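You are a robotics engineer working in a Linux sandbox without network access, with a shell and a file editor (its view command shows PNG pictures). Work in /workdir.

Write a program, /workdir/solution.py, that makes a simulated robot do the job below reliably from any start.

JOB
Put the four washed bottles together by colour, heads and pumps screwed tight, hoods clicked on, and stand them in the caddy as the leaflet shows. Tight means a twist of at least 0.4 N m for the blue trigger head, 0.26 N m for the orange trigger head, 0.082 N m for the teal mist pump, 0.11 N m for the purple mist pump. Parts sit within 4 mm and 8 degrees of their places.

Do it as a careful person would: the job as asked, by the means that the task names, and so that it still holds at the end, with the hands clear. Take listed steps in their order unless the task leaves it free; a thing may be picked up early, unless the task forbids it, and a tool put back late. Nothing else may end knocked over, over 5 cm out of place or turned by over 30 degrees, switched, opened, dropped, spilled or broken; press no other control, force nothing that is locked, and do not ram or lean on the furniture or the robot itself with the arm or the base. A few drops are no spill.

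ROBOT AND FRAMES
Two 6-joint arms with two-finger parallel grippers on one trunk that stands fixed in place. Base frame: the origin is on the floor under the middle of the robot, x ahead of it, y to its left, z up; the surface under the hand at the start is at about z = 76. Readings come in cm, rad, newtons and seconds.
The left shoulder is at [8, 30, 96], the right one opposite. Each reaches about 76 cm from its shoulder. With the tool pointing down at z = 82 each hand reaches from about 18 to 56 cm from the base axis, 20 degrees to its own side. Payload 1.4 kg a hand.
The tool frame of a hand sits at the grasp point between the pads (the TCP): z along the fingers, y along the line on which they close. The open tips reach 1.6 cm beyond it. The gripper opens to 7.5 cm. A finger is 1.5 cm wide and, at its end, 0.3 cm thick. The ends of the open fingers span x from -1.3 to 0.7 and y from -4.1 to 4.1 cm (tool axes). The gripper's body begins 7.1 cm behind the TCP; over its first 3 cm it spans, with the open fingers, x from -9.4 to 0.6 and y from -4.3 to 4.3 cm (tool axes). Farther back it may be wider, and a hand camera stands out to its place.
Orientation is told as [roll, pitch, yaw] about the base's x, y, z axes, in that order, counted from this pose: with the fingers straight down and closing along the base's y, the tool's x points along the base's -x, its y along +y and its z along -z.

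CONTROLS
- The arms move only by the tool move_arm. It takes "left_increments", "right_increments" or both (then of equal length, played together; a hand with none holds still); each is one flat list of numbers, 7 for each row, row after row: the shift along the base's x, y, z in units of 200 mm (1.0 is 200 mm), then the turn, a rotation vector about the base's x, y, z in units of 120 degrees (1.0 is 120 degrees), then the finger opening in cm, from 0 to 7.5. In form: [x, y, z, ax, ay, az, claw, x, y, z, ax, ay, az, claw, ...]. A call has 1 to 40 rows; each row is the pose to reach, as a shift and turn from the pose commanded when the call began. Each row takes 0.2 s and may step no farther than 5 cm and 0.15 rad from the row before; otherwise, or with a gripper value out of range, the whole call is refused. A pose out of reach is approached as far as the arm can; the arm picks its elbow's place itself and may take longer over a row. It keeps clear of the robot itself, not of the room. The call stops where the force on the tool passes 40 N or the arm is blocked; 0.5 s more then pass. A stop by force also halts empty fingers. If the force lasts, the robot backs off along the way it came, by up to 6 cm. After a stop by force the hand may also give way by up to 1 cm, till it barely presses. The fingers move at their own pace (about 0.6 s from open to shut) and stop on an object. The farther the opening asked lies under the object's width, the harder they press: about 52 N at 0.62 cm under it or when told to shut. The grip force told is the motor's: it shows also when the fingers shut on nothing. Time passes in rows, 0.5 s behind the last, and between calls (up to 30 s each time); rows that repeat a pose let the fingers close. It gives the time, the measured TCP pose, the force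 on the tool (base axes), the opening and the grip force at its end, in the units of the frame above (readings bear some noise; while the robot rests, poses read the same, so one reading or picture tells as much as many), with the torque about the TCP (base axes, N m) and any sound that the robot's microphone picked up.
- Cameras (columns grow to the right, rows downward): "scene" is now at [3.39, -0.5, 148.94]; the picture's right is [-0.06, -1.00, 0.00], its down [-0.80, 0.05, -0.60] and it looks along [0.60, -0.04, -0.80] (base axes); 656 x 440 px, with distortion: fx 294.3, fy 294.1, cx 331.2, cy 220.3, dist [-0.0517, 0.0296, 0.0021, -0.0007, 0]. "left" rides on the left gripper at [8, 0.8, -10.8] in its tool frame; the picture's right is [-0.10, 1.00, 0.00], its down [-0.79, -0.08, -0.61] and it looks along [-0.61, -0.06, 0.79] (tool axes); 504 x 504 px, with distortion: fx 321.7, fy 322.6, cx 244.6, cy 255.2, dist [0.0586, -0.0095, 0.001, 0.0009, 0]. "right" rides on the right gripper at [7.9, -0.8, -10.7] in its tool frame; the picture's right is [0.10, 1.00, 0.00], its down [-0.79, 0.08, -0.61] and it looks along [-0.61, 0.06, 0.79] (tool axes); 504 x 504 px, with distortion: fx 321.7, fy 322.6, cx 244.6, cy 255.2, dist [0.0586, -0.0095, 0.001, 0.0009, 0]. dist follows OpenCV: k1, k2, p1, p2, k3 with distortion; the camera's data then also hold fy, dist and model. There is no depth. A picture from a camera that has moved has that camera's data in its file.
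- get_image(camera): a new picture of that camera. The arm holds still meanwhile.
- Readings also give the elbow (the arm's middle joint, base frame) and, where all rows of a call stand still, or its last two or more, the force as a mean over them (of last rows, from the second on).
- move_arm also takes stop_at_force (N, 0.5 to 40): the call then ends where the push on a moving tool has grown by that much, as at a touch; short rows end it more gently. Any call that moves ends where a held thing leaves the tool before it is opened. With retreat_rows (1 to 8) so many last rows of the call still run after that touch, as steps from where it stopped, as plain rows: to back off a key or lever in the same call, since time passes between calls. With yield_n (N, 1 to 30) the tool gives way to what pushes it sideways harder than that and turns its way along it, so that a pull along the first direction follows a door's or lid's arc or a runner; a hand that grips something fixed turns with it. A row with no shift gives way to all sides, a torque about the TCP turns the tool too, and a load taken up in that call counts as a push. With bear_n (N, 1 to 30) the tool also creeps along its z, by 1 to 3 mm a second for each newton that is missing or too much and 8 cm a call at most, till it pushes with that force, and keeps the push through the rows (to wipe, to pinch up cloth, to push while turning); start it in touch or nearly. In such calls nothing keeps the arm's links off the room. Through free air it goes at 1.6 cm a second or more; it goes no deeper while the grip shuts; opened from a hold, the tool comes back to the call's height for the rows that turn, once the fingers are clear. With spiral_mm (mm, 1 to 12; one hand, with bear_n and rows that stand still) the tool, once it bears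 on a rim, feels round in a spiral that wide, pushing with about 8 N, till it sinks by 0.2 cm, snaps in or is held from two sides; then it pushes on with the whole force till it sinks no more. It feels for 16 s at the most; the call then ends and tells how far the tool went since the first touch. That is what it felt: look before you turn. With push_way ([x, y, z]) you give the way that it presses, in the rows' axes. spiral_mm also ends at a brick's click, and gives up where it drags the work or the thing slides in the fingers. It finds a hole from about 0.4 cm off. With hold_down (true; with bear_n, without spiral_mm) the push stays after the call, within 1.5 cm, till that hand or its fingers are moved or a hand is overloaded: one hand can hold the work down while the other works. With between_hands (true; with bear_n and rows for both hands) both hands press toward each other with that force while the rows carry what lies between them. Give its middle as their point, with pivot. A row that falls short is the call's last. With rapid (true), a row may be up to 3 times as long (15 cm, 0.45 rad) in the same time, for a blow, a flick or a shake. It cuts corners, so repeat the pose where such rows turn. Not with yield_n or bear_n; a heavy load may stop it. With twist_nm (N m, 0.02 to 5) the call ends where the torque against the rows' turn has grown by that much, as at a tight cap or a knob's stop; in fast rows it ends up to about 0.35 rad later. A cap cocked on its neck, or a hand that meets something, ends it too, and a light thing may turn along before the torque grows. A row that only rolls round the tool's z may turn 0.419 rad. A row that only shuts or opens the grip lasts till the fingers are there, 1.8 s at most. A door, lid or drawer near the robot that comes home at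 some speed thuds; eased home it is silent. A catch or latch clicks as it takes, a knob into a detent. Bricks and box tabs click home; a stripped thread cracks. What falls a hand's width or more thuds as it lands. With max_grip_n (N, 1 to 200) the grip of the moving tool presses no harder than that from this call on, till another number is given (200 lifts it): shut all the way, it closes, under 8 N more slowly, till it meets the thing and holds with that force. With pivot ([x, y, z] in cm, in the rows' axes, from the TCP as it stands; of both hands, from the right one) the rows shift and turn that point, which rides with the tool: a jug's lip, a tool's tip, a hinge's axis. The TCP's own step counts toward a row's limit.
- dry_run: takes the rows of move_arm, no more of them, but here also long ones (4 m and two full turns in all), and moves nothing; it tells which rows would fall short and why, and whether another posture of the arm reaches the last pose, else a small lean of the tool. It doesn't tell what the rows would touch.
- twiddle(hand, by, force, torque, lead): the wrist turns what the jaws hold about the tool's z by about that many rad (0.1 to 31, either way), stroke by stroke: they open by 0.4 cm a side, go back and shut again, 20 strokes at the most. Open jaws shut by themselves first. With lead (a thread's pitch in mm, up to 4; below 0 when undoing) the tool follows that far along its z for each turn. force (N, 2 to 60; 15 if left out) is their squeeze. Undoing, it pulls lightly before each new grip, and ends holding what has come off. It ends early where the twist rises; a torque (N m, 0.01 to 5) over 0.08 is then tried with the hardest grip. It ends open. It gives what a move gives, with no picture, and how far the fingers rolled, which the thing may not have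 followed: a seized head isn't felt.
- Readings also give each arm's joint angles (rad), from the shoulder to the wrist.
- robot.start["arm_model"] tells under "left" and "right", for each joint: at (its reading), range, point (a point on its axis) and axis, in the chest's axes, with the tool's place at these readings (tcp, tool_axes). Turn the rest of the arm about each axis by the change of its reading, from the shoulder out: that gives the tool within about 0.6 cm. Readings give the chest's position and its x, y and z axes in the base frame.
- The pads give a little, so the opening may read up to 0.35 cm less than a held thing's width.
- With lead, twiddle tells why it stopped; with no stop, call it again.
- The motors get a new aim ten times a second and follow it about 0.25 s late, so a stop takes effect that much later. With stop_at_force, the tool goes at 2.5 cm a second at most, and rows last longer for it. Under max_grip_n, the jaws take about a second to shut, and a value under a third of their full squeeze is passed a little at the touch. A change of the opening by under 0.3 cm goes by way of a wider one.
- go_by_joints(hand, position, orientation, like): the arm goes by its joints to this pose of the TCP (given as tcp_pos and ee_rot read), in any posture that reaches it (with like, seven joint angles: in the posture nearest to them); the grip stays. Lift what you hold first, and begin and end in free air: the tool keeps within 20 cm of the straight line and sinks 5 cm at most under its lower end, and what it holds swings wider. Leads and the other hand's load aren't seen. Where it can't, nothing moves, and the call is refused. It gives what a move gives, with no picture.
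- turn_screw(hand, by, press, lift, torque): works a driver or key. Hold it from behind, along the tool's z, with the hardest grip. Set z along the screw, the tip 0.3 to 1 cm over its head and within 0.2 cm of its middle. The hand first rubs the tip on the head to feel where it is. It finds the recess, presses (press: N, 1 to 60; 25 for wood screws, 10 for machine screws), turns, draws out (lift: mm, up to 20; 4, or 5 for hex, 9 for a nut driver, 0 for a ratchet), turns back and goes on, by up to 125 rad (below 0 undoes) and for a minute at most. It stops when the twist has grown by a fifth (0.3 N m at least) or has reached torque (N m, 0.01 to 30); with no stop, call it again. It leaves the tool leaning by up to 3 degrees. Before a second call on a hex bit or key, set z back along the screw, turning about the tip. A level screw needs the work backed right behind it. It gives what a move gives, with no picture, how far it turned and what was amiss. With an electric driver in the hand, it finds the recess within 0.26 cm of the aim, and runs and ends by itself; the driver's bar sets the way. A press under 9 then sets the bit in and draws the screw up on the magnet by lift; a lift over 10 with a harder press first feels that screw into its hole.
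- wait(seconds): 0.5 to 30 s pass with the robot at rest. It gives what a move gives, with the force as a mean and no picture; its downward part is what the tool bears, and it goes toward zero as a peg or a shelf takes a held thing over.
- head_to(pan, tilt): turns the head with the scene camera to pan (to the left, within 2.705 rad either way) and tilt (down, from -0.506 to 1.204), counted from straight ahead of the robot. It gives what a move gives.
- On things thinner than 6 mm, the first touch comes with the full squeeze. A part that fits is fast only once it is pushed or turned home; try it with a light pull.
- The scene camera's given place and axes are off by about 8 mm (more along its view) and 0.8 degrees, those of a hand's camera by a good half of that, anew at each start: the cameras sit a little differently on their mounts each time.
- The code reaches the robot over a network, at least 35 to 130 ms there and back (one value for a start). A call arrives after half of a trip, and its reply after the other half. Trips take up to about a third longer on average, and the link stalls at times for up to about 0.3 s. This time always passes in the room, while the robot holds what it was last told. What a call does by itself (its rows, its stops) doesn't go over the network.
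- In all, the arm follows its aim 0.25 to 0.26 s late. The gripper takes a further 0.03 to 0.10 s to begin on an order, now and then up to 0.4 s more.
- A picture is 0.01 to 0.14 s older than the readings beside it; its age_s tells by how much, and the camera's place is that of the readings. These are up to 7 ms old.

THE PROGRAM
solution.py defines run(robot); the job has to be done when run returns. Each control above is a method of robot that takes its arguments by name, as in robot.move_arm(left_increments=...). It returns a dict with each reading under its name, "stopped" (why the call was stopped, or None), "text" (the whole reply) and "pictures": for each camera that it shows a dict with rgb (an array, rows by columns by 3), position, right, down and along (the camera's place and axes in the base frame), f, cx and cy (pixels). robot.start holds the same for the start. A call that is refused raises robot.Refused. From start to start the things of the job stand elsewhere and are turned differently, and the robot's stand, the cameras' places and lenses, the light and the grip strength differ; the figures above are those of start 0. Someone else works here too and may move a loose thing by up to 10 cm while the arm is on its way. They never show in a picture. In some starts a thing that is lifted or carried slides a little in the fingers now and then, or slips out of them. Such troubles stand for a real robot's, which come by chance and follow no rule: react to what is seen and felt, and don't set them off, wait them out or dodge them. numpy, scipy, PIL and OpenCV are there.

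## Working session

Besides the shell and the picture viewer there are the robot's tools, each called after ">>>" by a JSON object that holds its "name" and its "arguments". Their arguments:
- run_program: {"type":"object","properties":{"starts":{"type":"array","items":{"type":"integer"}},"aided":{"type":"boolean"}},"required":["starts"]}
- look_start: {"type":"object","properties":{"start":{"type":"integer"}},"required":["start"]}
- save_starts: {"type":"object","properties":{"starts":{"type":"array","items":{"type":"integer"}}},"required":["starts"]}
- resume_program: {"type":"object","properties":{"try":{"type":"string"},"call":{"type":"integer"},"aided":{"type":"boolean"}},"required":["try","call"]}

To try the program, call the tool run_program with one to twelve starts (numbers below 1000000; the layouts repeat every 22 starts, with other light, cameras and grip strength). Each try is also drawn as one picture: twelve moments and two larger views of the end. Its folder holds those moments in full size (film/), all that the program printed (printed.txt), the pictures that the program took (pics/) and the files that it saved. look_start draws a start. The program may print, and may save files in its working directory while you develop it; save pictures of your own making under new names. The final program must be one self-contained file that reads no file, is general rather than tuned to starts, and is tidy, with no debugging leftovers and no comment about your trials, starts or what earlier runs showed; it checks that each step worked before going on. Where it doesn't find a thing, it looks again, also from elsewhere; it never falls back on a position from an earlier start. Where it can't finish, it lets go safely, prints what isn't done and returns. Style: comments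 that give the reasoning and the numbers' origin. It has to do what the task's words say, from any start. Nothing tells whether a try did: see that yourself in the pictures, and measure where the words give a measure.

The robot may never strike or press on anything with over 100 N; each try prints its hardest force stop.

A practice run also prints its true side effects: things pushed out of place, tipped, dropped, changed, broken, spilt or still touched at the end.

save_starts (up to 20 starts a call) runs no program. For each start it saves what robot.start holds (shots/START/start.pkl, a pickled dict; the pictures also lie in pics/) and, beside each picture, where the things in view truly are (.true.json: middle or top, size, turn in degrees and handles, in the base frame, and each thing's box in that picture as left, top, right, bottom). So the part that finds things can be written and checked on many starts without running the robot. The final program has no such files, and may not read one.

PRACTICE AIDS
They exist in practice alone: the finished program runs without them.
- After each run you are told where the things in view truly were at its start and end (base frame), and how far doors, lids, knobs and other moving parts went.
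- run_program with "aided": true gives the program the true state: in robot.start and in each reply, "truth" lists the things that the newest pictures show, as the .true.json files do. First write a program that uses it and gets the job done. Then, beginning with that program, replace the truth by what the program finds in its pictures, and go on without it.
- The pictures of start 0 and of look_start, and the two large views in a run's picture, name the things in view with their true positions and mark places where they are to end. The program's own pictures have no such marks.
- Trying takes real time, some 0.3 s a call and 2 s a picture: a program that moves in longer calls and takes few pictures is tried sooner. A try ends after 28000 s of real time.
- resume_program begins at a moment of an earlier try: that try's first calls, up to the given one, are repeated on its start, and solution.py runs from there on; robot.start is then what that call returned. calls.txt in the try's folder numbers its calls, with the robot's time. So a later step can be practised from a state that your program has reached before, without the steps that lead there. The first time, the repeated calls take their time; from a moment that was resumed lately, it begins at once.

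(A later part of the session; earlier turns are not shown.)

```bash
cd /workdir; cat src/h_hands.py src/i_screw.py; cat dev/lib.py dev/w1.py dev/w5.py dev/drv.py
```

```text
# ---------------------------------------------------------------------------------------------
# Taking a thing and setting it down. A picture before each touch and after each grasp puts the
# thing's pose right as that hand sees it, so that what is left of the arm's error cancels.
# ---------------------------------------------------------------------------------------------

def without_spin(thing, cover):
    """A round thing's turn about its own axis does not show, so a fit shall leave it alone."""
    keep = np.eye(6)
    if thing.round:
        keep[3:, 3:] -= 0.99 * np.outer(thing.pose[:3, 2], thing.pose[:3, 2])
    return keep @ cover @ keep.T


def resting(thing, shift, turn):
    """Covariance for a thing that may have moved along its support, but hardly off it."""
    if abs(thing.pose[2, 2]) > 0.995:
        return spread([shift, shift, 0.06], [0.7, 0.7, turn])
    return spread([shift, shift, 0.15], [turn / 2, turn / 2, turn])


def refit(cell, thing, views, cover, tries=2):
    """Moves a thing's noted pose to where the views show it. False if they do not show it there."""
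    blockers = [(s, T, 0.03) for s, T in FURNITURE + cell.loose(thing)]
    cover = without_spin(thing, cover)
    fit = max((Fit(views, [(thing.shape, thing.pose)], thing.middle, cover, blockers, 3) for _ in range(tries)),
              key=lambda f: f.support)
    cell.note('fit', thing, views, fit)
    if fit.count < 20 or fit.support < 0.6:
        return False
    thing.pose = fit.move @ thing.pose
    thing.cover = np.linalg.inv(np.linalg.inv(cover) + fit.weight / 2)
    return True


def see_resting(cell, arm, thing, view):
    return refit(cell, thing, [view], resting(thing, 0.4, 5) + arm.doubt(arm.q, thing.middle))


def see_held(cell, arm, view):
    """Flat pads fix a thing sideways, but it can slide along them and swivel between them."""
    thing = arm.held
    axes = np.kron(np.eye(2), arm.pose[:3, :3])
    axes[:3, 3:] = np.cross(arm.pose[:3, :3].T, thing.middle - arm.pose[:3, 3]).T
    cover = axes @ spread([0.25, 0.05, 0.25], [1, 5, 1]) @ axes.T
    cover[3:, 3:] += np.outer(thing.pose[:3, 2], thing.pose[:3, 2]) * (3 * DEG) ** 2
    seen = refit(cell, thing, [view], cover, 3)
    arm.grip = inv(arm.pose) @ thing.pose
    return seen


def creep(cell, arm, T, force=20, speed=0.35):
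    """A straight move among things. Joint friction alone reads as up to 15 N."""
    stopped = cell.line(arm, T, speed, stop_at_force=force)
    if stopped:
        raise Failed(f'the {arm.hand} hand met something: {stopped}')


def reach_for(cell, thing, pick):
    """Brings the open fingers round a thing."""
    arm = pick.arm
    cell.jaws(arm, pick.opening)
    travel(cell, arm, arm.posture(backed(thing.pose @ pick.tool, BACK)))
    if not see_resting(cell, arm, thing, cell.hand_view(arm)):
        raise Failed(f'the {thing} is not where it was')
    T = thing.pose @ pick.tool
    cell.line(arm, backed(T, BACK - 1))
    cell.line(arm, backed(T, 2.4))
    cell.settle(arm, backed(T, 2.4))
    creep(cell, arm, T)
    cell.settle(arm, T, 0.12)


def grasp(cell, thing, pick, force=200):
    arm = pick.arm
    cell.jaws(arm, 0, force)
    if not -0.45 < arm.opening - pick.width < 0.25:
        raise Failed(f'the fingers missed the {thing}')
    arm.held, arm.grip, arm.width = thing, inv(pick.tool), pick.width
    arm.locate()


def take(cell, thing, pick):
    arm = pick.arm
    reach_for(cell, thing, pick)
    grasp(cell, thing, pick)
    start = arm.pose
    for shift in pick.shifts:
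        creep(cell, arm, shifted(start, shift), 25)
    see_held(cell, arm, cell.hand_view(arm))


def touch_down(cell, arm, force, rows=3, **options):
    """Sinks till the hand presses down with that force."""
    cell.read(cell.robot.move_arm(**{f'{arm.hand}_increments': ([0] * 6 + [arm.claw]) * rows},
                                  bear_n=force, push_way=[0, 0, -1], **options))


def let_go(cell, arm, opening):
    arm.held = None
    cell.jaws(arm, opening)
    cell.line(arm, backed(arm.pose, BACK))


def bring(cell, arm, goal, drop, base=None):
    """Takes what is held to just over the goal, a pose on base or in the kit frame. Returns the
    tool's pose for the goal itself."""
    def tool():
        return (base.pose if base else HOME) @ goal @ inv(arm.grip)
    travel(cell, arm, arm.posture(shifted(tool(), drop * UP)))
    view = cell.hand_view(arm)
    see_held(cell, arm, view)
    if base and not see_resting(cell, arm, base, view):
        raise Failed(f'the {base} is not where it was')
    cell.settle(arm, shifted(tool(), drop * UP))
    return tool()


# ---------------------------------------------------------------------------------------------
# Screwing. A bottle on the mat just spins along, and beside the upper hand there is no room for
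# a second one down there. So one stroke on the mat starts the thread, and the rest is done in
# the air, with the other hand round the bottle.
# ---------------------------------------------------------------------------------------------

def turn(cell, arm, by, speed=1.0, **options):
    """Turns what is held clockwise about its own axis."""
    angles = np.linspace(0, by, int(abs(by) / 0.05) + 2)[1:]
    return cell.follow(arm, arm.posture(arm.held.pose @ spin(2, -angles) @ inv(arm.grip)), speed, **options)


STROKE = 2.4


def find_meeting(cell, arm):
    """A pose in the air for the held bottle, at the start of a stroke, and a grasp for the other
    hand, such that both hands have room all through the stroke."""
    other, shape, count = cell.other(arm), arm.held.shape, 20000
    places = RNG.uniform([26, -20, 81], [46, 20, 94], (count, 3))
    T = unrolled(arm, arm.base @ pose(places, rot(RNG.normal(0, 0.25, (count, 3)) * [1, 1, 0])), arm.grip)
    sweep = spin(2, np.linspace(STROKE, -STROKE, 7) / 2) @ inv(arm.grip)
    ease = leeway(arm.posture(T[:, None] @ sweep[::2])).min(1)
    T, ease = T[ease > 0.2], ease[ease > 0.2]
    grasps = Grasps(shape, 4000, ['body'], (80 * DEG, 115 * DEG))
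    grasps.keep((grasps.tool[:, 2, 3] > 2) & (grasps.tool[:, 2, 3] < 4.5) & (grasps.merit > grasps.merit.max() - 0.2))
    i, k = RNG.integers(len(T), size=60000), RNG.integers(len(grasps.tool), size=60000)
    tools = T[i] @ grasps.tool[k]
    ease = np.minimum(ease[i], np.minimum(*(leeway(other.posture(backed(tools, back))) for back in (0, 7))))
    obstacles, best = FIXTURES + cell.loose(arm.held), None
    for j in np.argsort(-np.minimum(ease, 0.4) - T[i, 2, 2])[:60]:
        holding = other.posture(np.array([backed(tools[j], back) for back in (0, 3.5, 7)]))
        turning = arm.posture(T[i[j]] @ sweep)
        gap = min(clearance(other, holding, FULL_OPEN, obstacles + arm.shapes(turning[0])).min(),
                  clearance(arm, turning, arm.opening, obstacles + other.shapes(holding[0], FULL_OPEN)).min(),
                  gaps(carry(T[i[j]], shape.skin(0.7)), obstacles, 2).min())
        if ease[j] > 0.1 and (best is None or gap > best[0] + 0.2):
            best = gap, T[i[j]] @ spin(2, STROKE / 2), spin(2, -STROKE / 2) @ grasps.tool[k[j]], grasps.width[k[j]]
    if best is None or best[0] < 0.8:
        raise Failed('no room for both hands at the bottle')
    cell.note('text', best[0], best[1][:3, 2:].T)
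    return best[1:]
# loads src/*.py into one namespace (as the final file will be)
import os
os.environ.setdefault('OPENBLAS_NUM_THREADS','1')
import glob,pickle,time,sys
for _f in sorted(glob.glob('/workdir/src/*.py')): exec(compile(open(_f).read(),_f,'exec'),globals())
from logs import load,grid,label
np.set_printoptions(precision=2,suppress=True,linewidth=170)
def overlay(v,parts,sc=1,crop=None,blockers=(),col=(0,255,0),px=3,im=None,gain=True):
    if im is None:
        g=min(2.2,200/np.percentile(v.rgb,97)) if gain else 1
        im=cv2.resize(np.clip(v.rgb[...,::-1]*max(g,1),0,255).astype(np.uint8),None,fx=sc,fy=sc,interpolation=cv2.INTER_CUBIC)
    if parts:
        t=Trace(v,parts,np.zeros(3),list(blockers),px)
        for u in t.uv: cv2.circle(im,tuple(np.round(((u+.5)*sc-.5)*4).astype(int)),2 if sc<2 else 4,col,-1,cv2.LINE_AA,2)
    if crop is not None:
        x,y,w,h=[int(c*sc) for c in crop]; im=cv2.copyMakeBorder(im,2000,2000,2000,2000,0)[2000+y:2000+y+h,2000+x:2000+x+w].copy()
    return im
KITXY={}
for s in range(22):
    import json
    for c in ('scene','left','right'):
        for o in json.load(open(f'/workdir/shots/{s}/pics/000_{c}.true.json'))['things']:
            KITXY.setdefault(s,{})[o['name']]=o
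TRUE=KITXY
def kit_true(s):
    c=TRUE[s%22]['purple mist pump']['centre']; return pose([round((c[0]+4-44.5)/5)*5+44.5,round((c[1]+27)/5)*5,0])
def ortho(v,K,origin,du,dv,w,h,res=10):
    u,t=np.meshgrid(np.arange(int(w*res))/res,np.arange(int(h*res))/res)
    P=np.array(origin)+u[...,None]*np.array(du)+t[...,None]*np.array(dv)
    uv,_=v.project(carry(K,P.reshape(-1,3)))
    return cv2.remap(v.rgb,uv.reshape(u.shape+(2,)).astype(np.float32),None,cv2.INTER_CUBIC)
def toolpose(s,h): return pose(s[h+'_tcp_pos'],Rotation.from_euler('xyz',s[h+'_ee_rot']).as_matrix())@TOOL_DOWN
def thing_pose(o):
    return pose(o['centre'])@spin(2,o['yaw']*DEG)
def regviews(name,s,pick=lambda l:True):
    L=load(name); out,mounts=pickle.load(open(f'/workdir/runs/{name}/reg.pkl','rb')); K=kit_true(s); R=[]
    for i,l in enumerate(L):
        if i not in out or not pick(l): continue
        v=View(l['pic'],out[i][0]); v.i,v.log,v.tool,v.name=i,l,out[i][1],name
        if l['cam']!='scene':
            I=inv(mounts[l['cam']]); v.robot=[(x,A,.15) for x,A in fingers(I,l['state'][l['cam']+'_opening'])]+[(PALM,I,.3),(Shape([Solid(box((-9,1),(-12,12),(-9,-6.3)))]),I,0)]
        v.truth={o['name']:{**o,'centre':at(inv(K),o['centre'])} for o in list(TRUE[s%22].values())+list(l.get('truth') or []) if 'centre' in o}
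        R.append(v)
    return R
NAMES={'body':lambda c:f"{c} {'sprayer' if c in('blue','orange') else 'mister'} body",'head':lambda c:f'{c} trigger head','pump':lambda c:f'{c} mist pump','hood':lambda c:f'{c} spray hood'}
def upright_pose(o,kind,K):
    c=at(inv(K),o['centre']); z=o['foot_top_z'][0]
    if kind in('body','hood'): return pose([c[0],c[1],ground(c) if z<76.8 else z])
    if kind=='pump': return pose([c[0],c[1],o['foot_top_z'][1]-3.2])
    T=pose([c[0],c[1],o['foot_top_z'][1]-5.3])@spin(2,np.pi+o['yaw']*DEG); return T@pose([-.6,0,0])
class FakeRobot:
    def __init__(s,start): s.start=pickle.load(open(f'/workdir/shots/{start}/start.pkl','rb'))
def fake_cell(s):
    cell=Cell(FakeRobot(s)); K=kit_true(s); cell.arms={h:Arm(h,inv(K)) for h in SIDE}; cell.read(cell.reply)
    for a in cell.arms.values(): a.q=PARKED.copy(); a.locate()
    for t in cell.things:
        o=TRUE[s%22][NAMES[t.kinds[0]](t.colour)]
        if o.get('tilt',9)<2: t.pose=upright_pose(o,t.kinds[0],K)
    return cell
def getthing(cell,c,k): return [t for t in cell.things if t.colour==c and t.kinds[0]==k][0]
def desc(p,T):
    if p is None: return None
    f=lambda A:f"tilt{np.degrees(np.arccos(-A[2,2])):.0f} az{np.degrees(np.arctan2(A[1,2],A[0,2])):.0f} p{A[:3,3].round(1)} lw{leeway(p.arm.posture(A)):.2f}"
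    return f"{p.arm.hand} {p.what} m{p.merit:.1f} op+{p.opening-p.width:.1f} z{p.tool[2,3]:.1f} | {f(T@p.tool)}"+(f" -> {f(p.goal@p.tool)}" if p.goal is not None else '')
def load_survey(run):
    views,truth=pickle.load(open(f'/workdir/runs/{run}/views.pkl','rb'))
    for v in views: v.tones=v.tones.astype(np.float32); v.rgb=v.rgb.astype(np.float32)
    return views,truth
def truth_err(th,T,s,truth=None):
    o=(truth or TRUE[s%22])[NAMES[th.kinds[0]](th.colour)]; K=kit_true(s); sh=model(th.colour,th.kinds[:1])
    c=at(T,(sh.low+sh.high)/2)-at(inv(K),o['centre']); return norm(c),np.degrees(np.arccos(np.clip(T[2,2],-1,1)))-o.get('tilt',0)
from lib import *
def cp(s,name='surveyed',run=None):
    run=run or glob.glob(f'/workdir/runs/02[012]_start{s}')[0].split('/')[-1]
    n,st,extra=pickle.load(open(f'/workdir/runs/{run}/cp_{name}.pkl','rb'))
    cell=Cell(FakeRobot(s%22)); vars(cell).update(st); cell.read(extra['reply']); return cell,run
def agree(cell,view,thing,T):
    towards=at(inv(T),view.pose[:3,3])-thing.shape.centre
    points,white,_=(t[np.argmax(SIDES@towards)] for t in looks(thing.shape))
    points=carry(T,points[~white]); n=len(points)
    points=points[view.shows(points,[(s,A,.3) for s,A in FURNITURE+cell.loose(thing)+[(TRAY,TRAY_POSE)]])]
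    return len(points)/n,len(points),lookup(view.paint(thing.colour),view.project(points)[0]).mean() if len(points) else 0
if __name__=='__main__':
  R=[];att=[]
  for s in range(22):
    if s==15: continue
    cell,run=cp(s); views,_=load_survey(run)
    for t in cell.things:
        if t.pose[2,2]<.9: att.append(f"{s}:{t.colour[0]}{t.kinds[0][:2]} t{np.degrees(np.arccos(t.pose[2,2])):.0f} r{np.degrees(np.arctan2(t.pose[2,1],-t.pose[2,0])):.0f} p{t.pose[:3,3].round(1)}")
        for k,v in enumerate(views):
            sh,n,a=agree(cell,v,t,t.pose); u=RNG.uniform(0,7)
            if n>=8 and sh>.4:
                b=agree(cell,v,t,shifted(t.pose,3*np.array([np.cos(u),np.sin(u),0])))
                R.append((a,b[2],s,k,str(t),n,norm(v.pose[:3,3]-t.middle)))
  R.sort(); print(len(R)); [print(np.round(r[:2],2),*r[2:6],round(r[6])) for r in R[:14]]
  print(np.percentile([r[0] for r in R],[1,5,25,50]),np.percentile([r[1] for r in R],[25,50,75,90]))
  print('\n'.join(att))
from w2 import *
import w2
w2.VERB=True
for a in sys.argv[1:]:
    s,c,k=a.split(','); cell,run=cp(int(s))
    for c2 in CLOSURE:
        if c2==c: break
        cell.things=[t for t in cell.things if t.colour!=c2]
    th=cell.part(c,k); print(a,th.pose[:3,2:].T.round(1).tolist())
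    sim_move(cell,th,Goal(turned(pose([-11,-5,MAT_TOP+(HOOD_SEAT if k=='hood' else 0)])),3,lean=(0,0) if k=='hood' else (-np.pi,np.pi)))
# development driver: logging, overlays, checkpoints
import lib
from lib import *
import traceback,contextlib
LOG=None
def P(*a):
    print(*a,file=LOG,flush=True)
class Logged:
    def __init__(s,robot,n=0): s.r=robot; s.start=robot.start; s.Refused=robot.Refused; s.n=n; s.truth={}; s.keep(robot.start); s.npic=0
    def keep(s,r):
        for o in r.get('truth') or []: s.truth[o['name']]=o
    def __getattr__(s,name):
        f=getattr(s.r,name)
        def call(**k):
            s.n+=1; r=f(**k); s.keep(r)
            if name=='get_image': s.npic+=1; P(f' #{s.n} pic {k["camera"]}'); return r
            hs=[h for h in SIDE if h+'_increments' in k or k.get('hand')==h]
            o={a:b for a,b in k.items() if 'incr' not in a}
            ex=[l for l in r['text'].split('\n') if not l.startswith(('left_','right_','chest','head pan','t:','left joints','right joints'))]
            P(f" #{s.n} t{r.get('t')} {name if name!='move_arm' else ''}",*[f"{h[0]} n{len(k.get(h+'_increments',[]))//7} p{r[h+'_tcp_pos']} F{r[h+'_ft_force']} T{r[h+'_torque']} o{r[h+'_opening']}/{r[h+'_grip_force']}" for h in hs],o or '',ex or '', 'STOP '+r['stopped'] if r.get('stopped') else '')
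            return r
        return call
NF=[0]
def note(self,what,*args):
    if what=='text': return P('  ',*args)
    thing,views,fit=args
    NF[0]+=1; T=fit.move@thing.pose
    st=step_between(thing.pose,T,thing.middle)
    P(f'  fit{NF[0]} {thing} n{fit.count} sup{fit.support:.2f} d{st[:3]} r{(st[3:]/DEG).round(1)} -> {T[:3,3]} ax{T[:3,2]}')
    ims=[]
    for v in views[:4]:
        uv,d=v.project(thing.middle[None]); w=float(np.clip(v.f/d[0]*(np.ptp(thing.shape.corners[:,2])+4),60,400)); sc=400/w
        im=overlay(v,[(thing.shape,T)],sc,(uv[0,0]-w/2,uv[0,1]-w/2,w,w),px=4)
        ims.append(label(im,f'{NF[0]} #{self.robot.n} {thing} {fit.support:.2f}'))
    os.makedirs('fits',exist_ok=True); grid(ims,len(ims),f'fits/{NF[0]:03d}.jpg')
Cell.note=note
def checkpoint(cell,name,**extra):
    st={k:v for k,v in vars(cell).items() if k not in('robot','reply','views')}
    pickle.dump((cell.robot.n,st,extra),open(f'cp_{name}.pkl','wb')); P(f'CHECKPOINT {name} call {cell.robot.n}')
def restore(robot,run,name):
    n,st,extra=pickle.load(open(f'/workdir/runs/{run}/cp_{name}.pkl','rb'))
    robot.n=n; cell=Cell(robot); vars(cell).update(st); cell.read(robot.start if 'left_opening' in robot.start else extra['reply']); return cell,extra
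def main(work):
    def run(robot):
        global LOG
        LOG=open('log.txt','w'); t=time.process_time()
        try: work(Logged(robot))
        except Exception: P(traceback.format_exc()); print(traceback.format_exc()[-600:])
        P('cpu',time.process_time()-t)
    return run
def startup(robot):
    cell=Cell(robot)
    for a in cell.arms.values():
        if a.pose[2,3]<95: cell.line(a,shifted(a.pose,9*UP),1)
        cell.follow(a,densely([a.q,PARKED]))
    P('kit',cell.find_kit(),cell.arms['left'].base[:3,3])
    for a in cell.arms.values(): P('fingers',cell.find_fingers(a))
    return cell
def from_truth(cell):
    tr=cell.robot.truth; c=tr['purple mist pump']['centre']; K=pose([round((c[0]+4-44.5)/5)*5+44.5,round((c[1]+27)/5)*5,0]); cell.K=K
    for c in CLOSURE:
        for k in ('body',CLOSURE[c])+(('hood',) if CLOSURE[c]=='pump' else ()):
            t=Thing(c,k); o=tr[NAMES[k](c)]; cell.things.append(t)
            if o.get('tilt',9)<2: t.pose=upright_pose(o,k,K)
def tru(cell,*things):
    for c,k in things:
        o=cell.robot.truth[NAMES[k](c)]; P('   TRUE',c,k,at(inv(cell.K),o['centre']),'yaw',o['yaw'],'tilt',o['tilt'],o['foot_top_z'])
```

```bash
cd /workdir; cat src/g_sight.py
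```

```text
# ---------------------------------------------------------------------------------------------
# Looking for things
# ---------------------------------------------------------------------------------------------

def look_at(cell, arms, points, distance, earlier=(), without=()):
    """A picture of points from about that distance, by whichever of arms shows most of them from
    a side that the earlier views have not. None if no hand can get there."""
    target, count, found = points.mean(0), 8000, []
    blockers = FURNITURE + cell.loose(*without)
    for arm in arms:
        ways = at(spin(2, RNG.uniform(-np.pi, np.pi, count)) @ spin(1, RNG.uniform(0.2, 1.25, count)), UP)
        far = distance * RNG.uniform(0.85, 1.4, count)
        # The camera aims below the target, which so stays above the fingers in the picture.
        cameras = (pose(target + far[:, None] * ways, swing(UP, -ways))
                   @ spin(2, RNG.uniform(-np.pi, np.pi, count)) @ spin(0, RNG.uniform(-0.45, -0.1, count)))
        postures = arm.posture(cameras @ inv(arm.mount))
        novelty = np.min([angle(ways, v.pose[:3, 3] - target) for v in earlier] + [np.ones(count)], 0)
        merits = novelty - far / distance - 0.1 * norm(postures - arm.q, axis=1) + np.minimum(leeway(postures), 0.3)
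        usable = (leeway(postures) > 0.12) & (above_bench(cameras @ inv(arm.mount), arm.opening) > (18 if cell.wary else 3))
        chosen = np.flatnonzero(usable)
        chosen = chosen[np.argsort(-merits[chosen] - RNG.uniform(0, 0.5, len(chosen)))[:80]]
        for i in chosen[clearance(arm, postures[chosen], arm.opening, surroundings(cell, arm)) > 1.5] if len(chosen) else ():
            eye, local = cameras[i, :3, 3], carry(inv(cameras[i]), points)
            slope = local[:, :2] / local[:, 2:]
            seen = (abs(slope) < 0.7).all(1) & (slope[:, 1] < 0.35)
            for shape, T in blockers + fingers(cameras[i] @ inv(arm.mount), arm.opening):
                seen &= shape.entry(T, eye, points - eye) > 1
            found.append((merits[i] + 3 * seen.mean(), arm, postures[i]))
    for _, arm, posture in sorted(found, key=lambda f: -f[0])[:3]:
        try:
            park(cell, cell.other(arm))
            travel(cell, arm, posture)
            return cell.hand_view(arm)
        except Failed:
            continue


def area(xs, ys):
    return box(np.linspace(*xs, 7), np.linspace(*ys, 7), [MAT_TOP + 1.5])


# Directions spread evenly over the sphere, along a spiral that advances by the golden angle.
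SIDES = at(spin(2, 2.39996 * np.arange(160)) @ spin(1, np.arccos(np.linspace(-0.994, 0.994, 160))), UP)


@lru_cache(None)
def looks(shape):
    """How a shape looks from each of SIDES: 56 points spread over what shows, whether each is
    white rather than coloured, and the area shown in cm2. A bottle's label counts as white."""
    middle, size = (shape.low + shape.high) / 2, norm(shape.high - shape.low) / 2
    grid, found = box(*[np.linspace(-size, size, 60)] * 2, [-300]), []
    for side in SIDES:
        eye, rays = middle + 300 * side, grid @ swing(UP, side).T
        entries = np.array([solid.entry(eye, rays, -0.04) for solid in shape.solids])
        hits = np.flatnonzero(entries.min(0) < np.inf)
        i = hits[np.linspace(0, len(hits) - 1, 56).astype(int)]
        points, solids = eye + entries[:, i].min(0)[:, None] * rays[i], entries[:, i].argmin(0)
        white = np.array([solid.paint not in HUES for solid in shape.solids])[solids]
        if shape.handles[0][0] == 'body':
            white |= abs(points[:, 2] / shape.solids[1].high[2] - 0.37) < 0.25
        found.append((points, white, len(hits) * (2 * size / 59) ** 2))
    return [np.array(column) for column in zip(*found)]


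class Evidence:
    """What each pixel of a view says for (up to 1) or against (down to -1) a part being there."""

    CELL = 3  # what lies behind a pixel is worked out for every third one

    def __init__(self, view, known):
        self.view, self.eye, self.maps = view, view.pose[:3, 3], {}
        v, u = np.mgrid[1:view.size[1]:self.CELL, 1:view.size[0]:self.CELL]
        self.rays, self.grid = view.rays(np.c_[u.ravel(), v.ravel()]), u.shape
        floor = (MAT_TOP - self.eye[2]) / np.minimum(self.rays[:, 2], -1e-3)
        points = self.eye + floor[:, None] * self.rays
        on_bench = within(points, (BENCH_X[0], BENCH_Y[0], 0), (BENCH_X[1], BENCH_Y[1], 99))
        plain = self.entry([(PUMP_RACK, HOME, 0.1), (HEAD_RACK, HOME, 0.1), (TRAY, TRAY_POSE, 0.1)])
        # Caddy, leaflet and clutter bear the job's colours too, and so may what lies beyond the bench.
        busy = self.entry([(s, T, 0.3) for s, T in [(CADDY, HOME), (LEAFLET, HOME)] + CLUTTER])
        self.trust = self.full(np.where((busy > plain) | (busy > floor) & on_bench, 1, 0.4))
        self.depth = np.minimum(plain, busy + 0.5)
        self.leave_out([(s, view.pose @ T, grow + 0.1) for s, T, grow in view.robot] + [(s, T, 0.25) for s, T in known])
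        # White shows where it is unlike the mat or the bench behind it.
        self.white = np.zeros_like(self.trust)
        for level in (MAT_TOP, BENCH_TOP):
            behind = self.full(on_bench & (ground(points) == level) & (self.depth == np.inf)) > 0
            if behind.sum() > 500:
                tints = view.tints[behind]
                nearer = norm(tints[:, :2] - np.median(tints[::7, :2], 0), axis=1) - norm(tints[:, :2], axis=1)
                self.white[behind] = np.minimum(np.maximum(nearer / 0.15, -0.8), 0.8 * ramp(tints[:, 2], -0.3, 0.1))

    def entry(self, shapes):
        return np.min([s.entry(T, self.eye, self.rays, grow) for s, T, grow in shapes], 0)

    def leave_out(self, shapes):
        self.depth[self.entry(shapes) < np.inf] = 0
        self.maps = {}

    def full(self, coarse):
        return cv2.resize(np.float32(coarse.reshape(self.grid)), tuple(self.view.size), interpolation=cv2.INTER_NEAREST)

    def map(self, colour):
        """For each pixel: the evidence for that colour, that for white, and how far one sees there."""
        if colour not in self.maps:
            own, coloured = self.view.paint(colour), np.max([self.view.paint(c) for c in HUES], 0)
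            # Another paint may be another thing in front, or a gleam, so it speaks less against this one.
            against = (1 - own) * (1 - 0.7 * np.maximum(coloured, self.white))
            values = np.dstack([own * self.trust - 0.7 * against, 0.5 * self.white * (1 - coloured) - 0.3 * own])
            self.maps[colour] = np.dstack([cv2.GaussianBlur(values, (0, 0), 1), np.where(self.view.lit, self.full(self.depth), 0)])
        return self.maps[colour]

    def rays_through(self, colour, count):
        """Rows of the eye and a ray through a random pixel of that colour."""
        value, _, front = np.moveaxis(self.map(colour), -1, 0)
        pixels = np.argwhere((value > 0.5) & (front > 0))[:, ::-1]
        pixels = pixels[RNG.integers(len(pixels), size=count)] if len(pixels) > 3 else pixels[:0]
        return np.c_[np.tile(self.eye, (len(pixels), 1)), self.view.rays(pixels)]

    def at(self, points, colour, white=False):
        """The evidence at points, and whether each is in sight."""
        uv, depth = self.view.project(points)
        values = lookup(self.map(colour), uv)
        seen = (depth < values[..., 2]) & (depth > 2) & (uv > 0).all(-1) & (uv < self.view.size).all(-1)
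        return np.where(white, values[..., 1], values[..., 0]) * seen, seen

    def of(self, thing, T):
        """For a thing at poses T: the evidence summed over its picture, that at its coloured points
        alone, and the number of these that are in sight."""
        towards = at(inv(T), self.eye) - thing.shape.centre
        points, white, size = (table[np.argmax(towards @ SIDES.T, -1)] for table in looks(thing.shape))
        values, seen = self.at(carry(T, points), thing.colour, white)
        return np.array([values.sum(-1) * size / np.maximum(norm(towards, axis=-1), 12),
                         (values * ~white).sum(-1), (seen & ~white).sum(-1)])


def weigh(evidences, thing, T):
    return sum(e.of(thing, T) for e in evidences)


def laid(shape, guesses):
    """Poses from rows of x, y, yaw, tilt, roll and a height, or 0 for lying on mat or bench."""
    x, y, yaw, tilt, roll, height = guesses.T
    T = pose(np.c_[x, y, 0 * x]) @ spin(2, yaw) @ spin(1, tilt) @ spin(2, roll)
    corners = carry(T, shape.corners[::3])
    T[:, 2, 3] = np.where(height > 0, height, (ground(corners) - corners[..., 2]).max(1))
    return T


def ways_to_rest(thing):
    """Each as the mean and spread of the tilt in degrees, the height (see laid; None for any), how
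    many poses of that kind are tried on the edges, and a handicap for the rarer kinds."""
    leaning = (90, 50, None, 6, 0.04)
    return {'body': [(0, 0, 0, 2, 0), (0, 0, CADDY_FLOOR, 1, 0.03), (95, 7, 0, 4, 0), leaning],
            'hood': [(0, 0, 0, 2, 0), (90, 0, 0, 3, 0.02), leaning],
            'pump': [(0, 0, PUMP_RACK.high[2], 1, 0), (100, 8, 0, 4, 0), leaning],
            'head': [(0, 0, HEAD_RACK.high[2], 2, 0), (98, 9, 0, 8, 0), (180, 0, 0, 2, 0.03), leaning]}[thing.kinds[0]]


def first_guesses(thing, evidences, way):
    """Random poses of one kind, each covering a pixel of the thing's colour."""
    tilt, loose, height, wanted, _ = way
    count = 60000 if height is None else 700 * wanted + 500
    eyes, rays = np.hsplit(np.vstack([e.rays_through(thing.colour, count // len(evidences)) for e in evidences]), 2)
    if height is None and len(rays):
        # With the height unknown, only spots count that have the colour in the other views too.
        spots = eyes + rays * (RNG.uniform(BENCH_TOP, 92, (len(rays), 1)) - eyes[:, 2:]) / rays[:, 2:]
        agreed = sum(e.at(spots, thing.colour)[0] for e in evidences) + RNG.uniform(0, 1.5, len(spots))
        spots = np.tile(spots[np.argsort(-agreed)[:1500]], (6, 1))
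    points, white, _ = looks(thing.shape)
    n, own = len(spots if height is None and len(rays) else rays), points[~white]
    roll = RNG.choice([-90, 90], n) + RNG.normal(0, loose, n)  # a head lies on its side
    guesses = np.c_[np.zeros((n, 2)), RNG.uniform(-np.pi, np.pi, n), RNG.normal(tilt, loose, n) * DEG, roll * DEG,
                    np.full(n, 1 if height is None else height)]
    if n:
        T = laid(thing.shape, guesses)
        points = (T[:, :3, :3] @ own[RNG.integers(len(own), size=n), :, None])[..., 0] + T[:, :3, 3]
        if height is None:
            guesses[:, [0, 1, 5]] += spots - points
        else:
            guesses[:, :2] = (eyes + rays * (points - eyes)[:, 2:] / rays[:, 2:] - points)[:, :2]
    return guesses


def candidates(thing, evidences, way, obstacles):
    """The likeliest poses of one kind by colour: the best first guesses, bettered by random steps."""
    shape, (tilt, loose, height, wanted, _) = thing.shape, way
    marks = np.array([[0, 0, 0], [3 * (not thing.round), 0, shape.high[2]]])

    def distinct(guesses, scores, count):
        best = np.argsort(-scores)[:1500]
        chosen, guesses, scores, places = [], guesses[best], scores[best], carry(laid(shape, guesses[best]), marks)
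        while len(chosen) < count and scores.max() > 0:
            chosen.append(scores.argmax())
            scores[norm(places - places[chosen[-1]], axis=2).max(1) < 0.15 * shape.high[2] + 0.6] = 0
        return guesses[chosen]

    guesses = first_guesses(thing, evidences, way)
    if not len(guesses):
        return []
    scores = weigh(evidences, thing, laid(shape, guesses))[0]
    for size, kept in ((1.2, 40), (1, 24), (0.8, 14), (0.6, 8), (0.5, 6), (0.4, 4), (0.3, 4), (0.2, 4)):
        guesses = distinct(guesses, scores, kept * wanted)
        if not len(guesses):
            return []
        steps = RNG.normal(size=(8 + 160 // kept, len(guesses), 6)) * size * [0.5, 0.5, 0.3, 0.2, 0.25, 0.6 * (height is None)]
        steps[0] = 0
        trials = guesses + steps
        trials[..., 3] = np.clip(trials[..., 3], (tilt - 2 * loose) * DEG, (tilt + 2 * loose) * DEG)
        scores = weigh(evidences, thing, laid(shape, trials.reshape(-1, 6)))[0].reshape(len(steps), -1)
        guesses, scores = trials[scores.argmax(0), np.arange(len(guesses))], scores.max(0)
    # What is raised or leans needs something to rest on, and nothing reaches deep into something else.
    points = carry(laid(shape, guesses), shape.skin(1.0))
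    if height != 0:
        scores[gaps(points, obstacles, 2, False).min(1) > 1.2] = 0
    if not height:
        scores[gaps(points, FURNITURE, 2).min(1) < -1] = 0
    return laid(shape, distinct(guesses, scores, wanted))


def search(cell, thing, evidences):
    """Colours propose poses, and edges choose among them. Leaves the thing at the best pose and
    returns True if that is convincing, else at the most colourful one, or at None."""
    views, found = [e.view for e in evidences], []
    blockers = [(s, T, 0.03) for s, T in FURNITURE + cell.loose(thing)]
    for way in ways_to_rest(thing):
        for guess in candidates(thing, evidences, way, FIXTURES + cell.loose(thing)):
            thing.pose = guess
            for shift, turn in ((0.4, 9), (0.3, 6), (0.2, 3)):
                cover = spread(shift, turn) if way[1] else resting(thing, shift, turn)
                sight = unit(thing.middle - views[-1].pose[:3, 3])  # along it, one view tells least
                cover[:3, :3] += np.outer(sight, sight) * (3 * shift) ** 2 * (way[2] is None)
                fit = Fit(views, [(thing.shape, thing.pose)], thing.middle, without_spin(thing, cover), blockers, 3)
                thing.pose = fit.move @ thing.pose
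                if fit.support < 0.7 - 0.03 * turn:
                    break
            score, agreed, seen = weigh(evidences, thing, thing.pose)
            enough = fit.count > 40 and seen > 12 and agreed > 0.2 * seen
            # A wrong pose matches one view more easily than several.
            single = sum(trace.share for trace in fit.traces) < 1
            found.append((fit.support * enough - way[4] - 0.06 * single, score, thing.pose))
        if found and max(f[0] for f in found) > 0.88:
            break
    # A right pose finds edges under 85 to 100 % of its outline, a wrong one under 75 % at most.
    sure = [f for f in found if f[0] > 0.78]
    cell.note('text', thing, 'search', len(views), np.sort([f[0] for f in found])[::-1][:3])
    thing.pose = (max(sure, key=lambda f: f[0]) if sure else max(found, key=lambda f: f[1], default=[None] * 3))[2]
    return bool(sure)


# The left and right half of the work. Then, for when nothing hints at a thing: the racks, behind
# the caddy, the tray, and the bench's far left, its two ends and its front edge.
AREAS = [area(*spans) for spans in (((-19, 22), (-8, 48)), ((-19, 14), (-46, -8)), ((0, 14), (-38, -14)), ((4, 15), (-16, 16)),
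                                    ((8, 34), (-70, -38)), ((12, 36), (6, 46)), ((-19, 10), (-72, -40)),
                                    ((-19, 14), (38, 60)), ((-19, -4), (-20, 20)))]


def overview(cell):
    """Views of everything, from above whatever may stand on the bench."""
    views, cell.wary = [cell.scene_view()], True
    for hand, points, distance in [('left', AREAS[0], 36)] * 2 + [('right', AREAS[1], 30)] * 2:
        views += filter(None, [look_at(cell, [cell.arms[hand]], points, distance, views)])
    cell.wary = False
    return views


def survey(cell, lost, views):
    """Finds the things in lost, first in the views given, then from as many further places as it
    takes. Those that stay unseen are left without a pose."""
    for thing in lost:
        thing.pose, thing.inspected = None, False
    lost, areas = sorted(lost, key=lambda t: -t.shape.high[2]), itertools.cycle(AREAS[2:])
    for count in range(16):
        # A thing may still be rolling or toppling, so a fresh view is not tied to old ones.
        evidences = [Evidence(view, cell.loose(*lost)) for view in views[-3 if count else 0:]]
        for recent in [evidences, evidences[-2:], evidences[-1:]][:min(count, 2) + 1]:
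            # What is found is left out of the evidence, which may clear the way for another part of its colour.
            colours = set(CLOSURE)
            while colours:
                tried, colours = [t for t in lost if t.colour in colours], set()
                for thing in tried:
                    hint = thing.pose if recent is not evidences else None
                    if search(cell, thing, recent):
                        lost.remove(thing)
                        colours.add(thing.colour)
                        for evidence in evidences:
                            evidence.leave_out([(thing.shape, thing.pose, 0.25)])
                    elif hint is not None:
                        thing.pose = hint
        if not lost:
            return
        thing = lost[count // 3 % len(lost)]
        if thing.pose is not None and count % 4 < 3:
            points, distance = carry(thing.pose, thing.shape.skin(1.5)), 21
        else:
            points, distance = next(areas), 26
        views = views + list(filter(None, [look_at(cell, cell.arms.values(), points, distance, views[-3:], lost)]))
    for thing in lost:
        thing.pose = None
```

```bash
cd /workdir; cat src/d_view.py src/e_calib.py; cat dev/w2.py
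```

```text
# ---------------------------------------------------------------------------------------------
# Pictures, and fitting a shape's outline to them
# ---------------------------------------------------------------------------------------------

def camera_pose(picture):
    u, _, v = np.linalg.svd(np.c_[picture['right'], picture['down'], picture['along']])
    return pose(picture['position'], u @ v)


def sample(image, uv):
    """Bilinear values of an image at a 2-D array of pixel places."""
    return cv2.remap(image, uv.astype(np.float32), None, cv2.INTER_LINEAR, borderMode=cv2.BORDER_REPLICATE)


def lookup(image, uv):
    """Nearest values of an image at any array of pixel places; the border counts for all beyond."""
    u = np.clip(uv[..., 0] + 0.5, 0, image.shape[1] - 1).astype(np.int32)
    v = np.clip(uv[..., 1] + 0.5, 0, image.shape[0] - 1).astype(np.int32)
    return image[v, u]


def chroma(rgb):
    """Red against green, blue against both, and brightness; as logarithms, so shade hardly tells."""
    r, g, b = np.moveaxis(np.log(rgb + 12), -1, 0)
    return np.stack([r - g, b - (r + g) / 2, (r + g + b) / 3], -1)


def ramp(x, low, high):
    return np.clip((x - low) / (high - low), 0, 1)


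# The mat is the reference against each camera's colour cast; white lies this far from it. Round
# white, each colour has its hue and the saturation at which it parts from tray, rack and mat.
WHITE = np.float32([-0.12, 0.19, 0])
HUES = {'teal': (158, 0.2), 'blue': (113, 0.28), 'purple': (66, 0.18), 'orange': (-50, 0.45)}


class View:
    """An undistorted picture with its camera's pose."""

    def __init__(self, picture, camera):
        self.pose, self.f = camera, picture['f']
        self.centre = np.array([picture['cx'], picture['cy']])
        lens = np.array([[self.f, 0, picture['cx']], [0, picture['fy'], picture['cy']], [0, 0, 1]])
        ideal = lens.copy()
        ideal[1, 1] = self.f
        self.size = np.array(picture['rgb'].shape[1::-1])
        maps = cv2.initUndistortRectifyMap(lens, np.array(picture['dist'], float), None, ideal,
                                           tuple(self.size), cv2.CV_32FC1)
        self.rgb = cv2.remap(np.float32(picture['rgb']), *maps, cv2.INTER_LINEAR, borderMode=cv2.BORDER_REPLICATE)
        # Logarithms make an edge equally strong in light and in shade. Colour counts more than
        # brightness, since shadows change only the latter.
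        r, g, b = cv2.split(np.log(cv2.GaussianBlur(self.rgb, (0, 0), 0.7) + 30))
        self.tones = cv2.merge([(r + g + b) / 3, 1.3 * (r - g), 1.3 * (b - (r + g) / 2)])
        # A patch of pure black is no part of the room, and its border is no edge.
        self.lit = cv2.erode(np.uint8(cv2.blur(self.rgb.max(2), (9, 9)) > 2.5), np.ones((21, 21))) > 0
        self.robot, self.cache = [], {}  # robot: (shape, pose in the camera's frame) of what it saw of itself

    def project(self, points):
        local = carry(inv(self.pose), points)
        depth = np.maximum(local[..., 2], 1e-3)
        return local[..., :2] / depth[..., None] * self.f + self.centre, depth

    def rays(self, uv):
        return np.c_[(uv - self.centre) / self.f, np.ones(len(uv))] @ self.pose[:3, :3].T

    def shows(self, points, blockers, border=4):
        """Which points lie in the picture with nothing in front of them."""
        uv, depth = self.project(points)
        seen = (depth > 2) & (uv > border).all(1) & (uv < self.size - border).all(1) & lookup(self.lit, uv)
        eye = self.pose[:3, 3]
        for shape, T, grow in blockers + [(s, self.pose @ T, grow) for s, T, grow in self.robot]:
            i = np.flatnonzero(seen)
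            seen[i] = shape.entry(T, eye, points[i] - eye, grow) > 1
        return seen

    def find_mat(self, blockers, otherwise):
        """The mat's chroma in this picture, if enough of it shows."""
        points = box(np.arange(-16, 13, 1.5), np.arange(-37, 38, 1.5), [MAT_TOP])
        points = points[self.shows(points, blockers)]
        self.mat = np.median(chroma(lookup(self.rgb, self.project(points)[0])), 0) if len(points) > 60 else otherwise
        return self.mat

    @cached_property
    def tints(self):
        return np.float32(chroma(cv2.GaussianBlur(self.rgb, (0, 0), 0.8)) - self.mat - WHITE)

    def paint(self, colour):
        """How surely each pixel has that colour, from 0 to 1."""
        if colour not in self.cache:
            (x, y, light), (hue, least) = cv2.split(self.tints), HUES[colour]
            self.cache[colour] = (ramp(abs(wrap(np.arctan2(y, x) - hue * DEG)), 30 * DEG, 17 * DEG)
                                  * ramp(np.hypot(x, y), least - 0.06, least + 0.06) * ramp(light, -1.7, -1.4))
        return self.cache[colour]

    def edge_field(self, blur):
        """Thinned edges as complex numbers of twice their normal's angle, blurred. Matched with an
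        outline's direction it is about 1 on an edge and averages out in print and other clutter."""
        if 'edges' not in self.cache:
            gx, gy = (cv2.Sobel(self.tones, cv2.CV_32F, *d, scale=1 / 8) for d in ((1, 0), (0, 1)))
            field = np.dstack([(gx * gx - gy * gy).sum(2), 2 * (gx * gy).sum(2)])
            power = cv2.magnitude(field[..., 0], field[..., 1]) + 1e-9
            strength = np.sqrt(power)
            ridge = np.clip((strength - 0.75 * cv2.blur(strength, (7, 7))) / (strength + 0.02), 0, 1)
            self.cache['edges'] = field * (ridge / power)[..., None]
        if blur not in self.cache:
            field = cv2.GaussianBlur(self.cache['edges'], (0, 0), blur) * (1.6 * blur)
            field /= np.maximum(1, cv2.magnitude(field[..., 0], field[..., 1]))[..., None]
            field[[0, -1]] = field[:, [0, -1]] = 0
            self.cache[blur] = field[..., 0] + 1j * field[..., 1]
        return self.cache[blur]


class Trace:
    """The visible outline of some shapes in one view, and how it moves when they take a step."""

    def __init__(self, view, parts, pivot, blockers, pixels):
        self.view, eye, found = view, view.pose[:3, 3], []
        for shape, T in parts:
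            points, along, out, paints = shape.outline(at(inv(T), eye), pixels / view.f)
            found.append((carry(T, points), along @ T[:3, :3].T, out @ T[:3, :3].T, paints))
        points, along, out, paints = map(np.concatenate, zip(*found))
        seen = view.shows(points, [(s, T, -0.03) for s, T in parts] + blockers)
        self.share = seen.mean() if len(seen) else 0
        self.points, self.along, out, self.paints = points[seen], along[seen], out[seen], paints[seen]
        self.uv, depth = view.project(self.points)
        R = view.pose[:3, :3].T
        lens = (view.f * R[:2] - (self.uv - view.centre)[:, :, None] * R[2]) / depth[:, None, None]
        self.motion = np.concatenate([lens, np.cross((self.points - pivot)[:, None], lens)], 2)
        normal = unit((lens @ self.along[..., None])[:, ::-1, 0] * [1, -1])
        self.normal = normal * np.where(np.sum(normal * (lens @ out[..., None])[..., 0], 1) < 0, -1, 1)[:, None]
        self.slope = (self.normal[:, None] @ self.motion)[:, 0]

    def match(self, steps, blur):
        """Summed edge support for each of many trial steps."""
        uv = self.uv + (steps @ self.motion.reshape(-1, 6).T).reshape(len(steps), -1, 2)
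        way = (self.normal[:, 0] - 1j * self.normal[:, 1]).astype(np.complex64) ** 2
        return (lookup(self.view.edge_field(blur), uv) @ way).real

    def profiles(self, reach):
        """Edge likelihood along each point's normal, in half pixels."""
        offsets = np.arange(-reach - 0.5, reach + 0.6, 0.5)
        uv = self.uv[:, None] + offsets[:, None] * self.normal[:, None]
        aside = 1.2 * self.normal[:, None, ::-1] * [1, -1]
        tones = sum(sample(self.view.tones, uv + k * aside) for k in (-1, 0, 1)) / 3
        change = norm(tones[:, 2:] - tones[:, :-2], axis=2)
        crest = (change / cv2.dilate(change, np.ones((1, 9))).clip(1e-6)) ** 4
        return offsets[1:-1], crest * change ** 2 / (change ** 2 + 0.03 ** 2)


class Fit:
    """Moves parts (shapes with poses) as one body till their outline lies on the views' edges.

    cover is the covariance of the first guess, as a step about pivot. A wide one starts with a
    random search on blurred edges; the last stages settle to a fraction of a pixel. The results
    are move (the rigid correction), weight (its inverse covariance from the pictures alone),
    count (outline points in view) and support (the share of them that found an edge).
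    """

    def __init__(self, views, parts, pivot, cover, blockers=(), pixels=5):
        self.views, self.parts, self.pivot, self.pixels = views, parts, pivot, pixels
        self.blockers, self.prior = list(blockers), np.linalg.inv(cover)
        self.move, self.weight, self.count, self.support = np.eye(4), np.zeros((6, 6)), 0, 0.0
        if self.trace():
            self.search(cover)
        for widths in ((3, 2, 1.5), (1.5, 1, 0.8, 0.8)):
            if self.trace():
                self.settle(widths)

    def trace(self):
        self.step = step_between(np.eye(4), self.move, self.pivot)
        self.here = at(self.move, self.pivot)
        parts = [(shape, self.move @ T) for shape, T in self.parts]
        self.traces = [Trace(v, parts, self.here, self.blockers, self.pixels) for v in self.views]
        self.traces = [t for t in self.traces if len(t.uv) > 5]
        self.count = sum(len(t.uv) for t in self.traces)
        return self.count > 10

    def search(self, cover):
        slope = np.vstack([t.slope for t in self.traces])
        mean = np.zeros(6)
        for _ in range(8):
            pixels = np.sqrt(np.mean(np.sum(slope @ cover * slope, 1)))
            if pixels < 1.3:
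                break
            blur = 8 if pixels > 16 else 4 if pixels > 6 else 2
            steps = mean + RNG.normal(size=(400, 6)) @ np.linalg.cholesky(cover).T
            steps[0] = mean
            # Neighbouring points err together, so the whole outline counts as 150 witnesses at most.
            score = sum(t.match(steps, blur) for t in self.traces) * min(1, 150 / self.count)
            best = steps[np.argsort(0.5 * np.sum(steps @ self.prior * steps, 1) - score)[:20]]
            mean, cover = (best[0] + best[:8].mean(0)) / 2, 0.6 * np.cov(best.T) + 0.15 * cover
        self.move = nudged(self.move, mean, self.here)

    def settle(self, widths):
        offsets, likely = zip(*(t.profiles(2.5 * widths[0] + 1) for t in self.traces))
        offsets, likely = offsets[0], np.vstack(likely)
        slope, step = np.vstack([t.slope for t in self.traces]), np.zeros(6)
        for width in np.repeat(widths, 2):
            pull = likely * np.exp(-0.5 * ((offsets - (slope @ step)[:, None]) / width) ** 2)
            total = pull.sum(1) + 1e-9
            trust = (total / (total + 0.6)) ** 2 * min(1, 150 / self.count) / width ** 2
            self.weight = slope.T * trust @ slope
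            step = np.linalg.solve(self.weight + self.prior,
                                   slope.T @ (trust * (pull @ offsets) / total) - self.prior @ self.step)
        self.found = total > 0.7
        self.support = self.found.mean()
        self.move = nudged(self.move, step, self.here)


# ---------------------------------------------------------------------------------------------
# Where a hand truly is. The readings are off by degrees, mostly as if each joint's zero were
# wrong, so a Kalman filter learns those offsets from every picture that shows the furniture.
# ---------------------------------------------------------------------------------------------

class Calibration:
    """The state: joint offsets, a step of the arm's foot, a step of the tool, and the joints'
    play, which is forgotten as they move on. The spreads are those seen over many postures."""

    PLAY = 0.13 * DEG

    def __init__(self, hand, base):
        self.hand, self.base, self.mount = hand, base, MOUNT[hand]
        self.state, self.last = np.zeros(24), np.zeros(6)
        self.cover = np.diag(np.r_[[1.4 * DEG] * 4, [2 * DEG] * 2, [1.1] * 3, [0.5 * DEG] * 3,
                                   [0.06] * 3, [0.25 * DEG] * 3, [self.PLAY] * 6] ** 2)
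        # Whatever the offsets, the fingertips are read nearly right in the middle of the workspace.
        q = inverse(hand, pose([40, 25 * SIDE[hand], 88]) @ TOOL_DOWN)
        self.learn(q, self.tool(q), np.linalg.inv(spread([0.9, 0.9, 0.6], 30)), self.tool(q)[:3, 3])

    def frames(self, state):
        return nudged(self.base, state[6:12], at(self.base, [40, 15 * SIDE[self.hand], 90])), \
            nudged(HOME, state[12:18], np.zeros(3)), state[:6] + state[18:]

    def tool(self, q, state=None):
        foot, tip, offsets = self.frames(self.state if state is None else state)
        return foot @ forward(self.hand, q + offsets) @ tip

    def body(self, q):
        """The places of the joints and the tool's pose, for one posture or many."""
        foot, tip, offsets = self.frames(self.state)
        joints, T = chain(self.hand, q + offsets)
        return carry(foot, joints), foot @ T @ tip

    def posture(self, T):
        """The joint readings at which the tool truly is at T."""
        foot, tip, offsets = self.frames(self.state)
        return inverse(self.hand, inv(foot) @ T @ inv(tip)) - offsets

    def moved_to(self, q):
        keep = np.r_[np.ones(18), np.exp(-abs(q - self.last) / 0.15)]
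        self.state, self.last = self.state * keep, q
        self.cover = self.cover * np.outer(keep, keep) + np.diag((1 - keep ** 2) * self.PLAY ** 2)

    def slope(self, q, pivot):
        T = self.tool(q)
        trials = np.array([self.tool(q, self.state + 1e-4 * e) for e in np.eye(24)])
        return step_between(T, trials, pivot).T / 1e-4

    def doubt(self, q, pivot):
        """Covariance of the tool's pose, as a step about pivot."""
        slope = self.slope(q, pivot)
        return slope @ self.cover @ slope.T

    def learn(self, q, T, weight, pivot):
        slope = self.slope(q, pivot)
        gain = self.cover @ slope.T @ np.linalg.inv(weight @ slope @ self.cover @ slope.T + np.eye(6)) @ weight
        self.state = self.state + gain @ step_between(self.tool(q), T, pivot)
        self.cover = self.cover - gain @ slope @ self.cover
        self.cover = (self.cover + self.cover.T) / 2
from w1 import *
def sim_move(cell,th,goal):
    for k in range(4):
        t=time.time(); p=find_transfer(cell,th,goal); direct=p is not None
        if not direct: p=find_transfer(cell,th,stopovers(cell,th,goal))
        if p is None: print('   FAIL',th,th.pose[:3,3]); return False
        if VERB or not direct or p.merit<8: print('  ',th,'' if direct else 'STOP',desc(p,th.pose),f'w{len(p.shifts)} {time.time()-t:.1f}s')
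        th.pose=p.goal
        if direct: return True
VERB='-v' in sys.argv
def job(s):
    cell,run=cp(s); print('start',s)
    for c,k in CLOSURE.items():
        b,cl=cell.part(c,'body'),cell.part(c,k)
        stays,T,m=stations(cell,b)
        if not len(T): print('   no station',c); continue
        if VERB: print('  st',stays,len(T),m.max().round(1),T[:,:2,3].min(0),T[:,:2,3].max(0))
        if not stays and not sim_move(cell,b,Goal(turned(T,8),3,np.repeat(m,8))): continue
        if not sim_move(cell,cl,Goal(turned(b.pose@pose([0,0,LOOSE[k]]),48),TUBE[k]+1.75)): continue
        b.pose=cl.pose@pose([0,0,-LOOSE[k]]); b.kinds+=(k,); cell.things.remove(cl)
        if k=='pump':
            h=cell.part(c,'hood')
            if not sim_move(cell,h,Goal(turned(b.pose@pose([0,0,HOOD_SEAT])),2.8,lean=(0,0))): continue
            b.kinds+=('hood',); cell.things.remove(h)
        G=pose([0,HOLES[c][0],CADDY_FLOOR])@spin(2,np.pi/2)
        sim_move(cell,b,Goal(turned(G) if b.round else G,4.1))
if __name__=='__main__':
    for s in sys.argv[1:]:
        if s[0]!='-': job(int(s))
```

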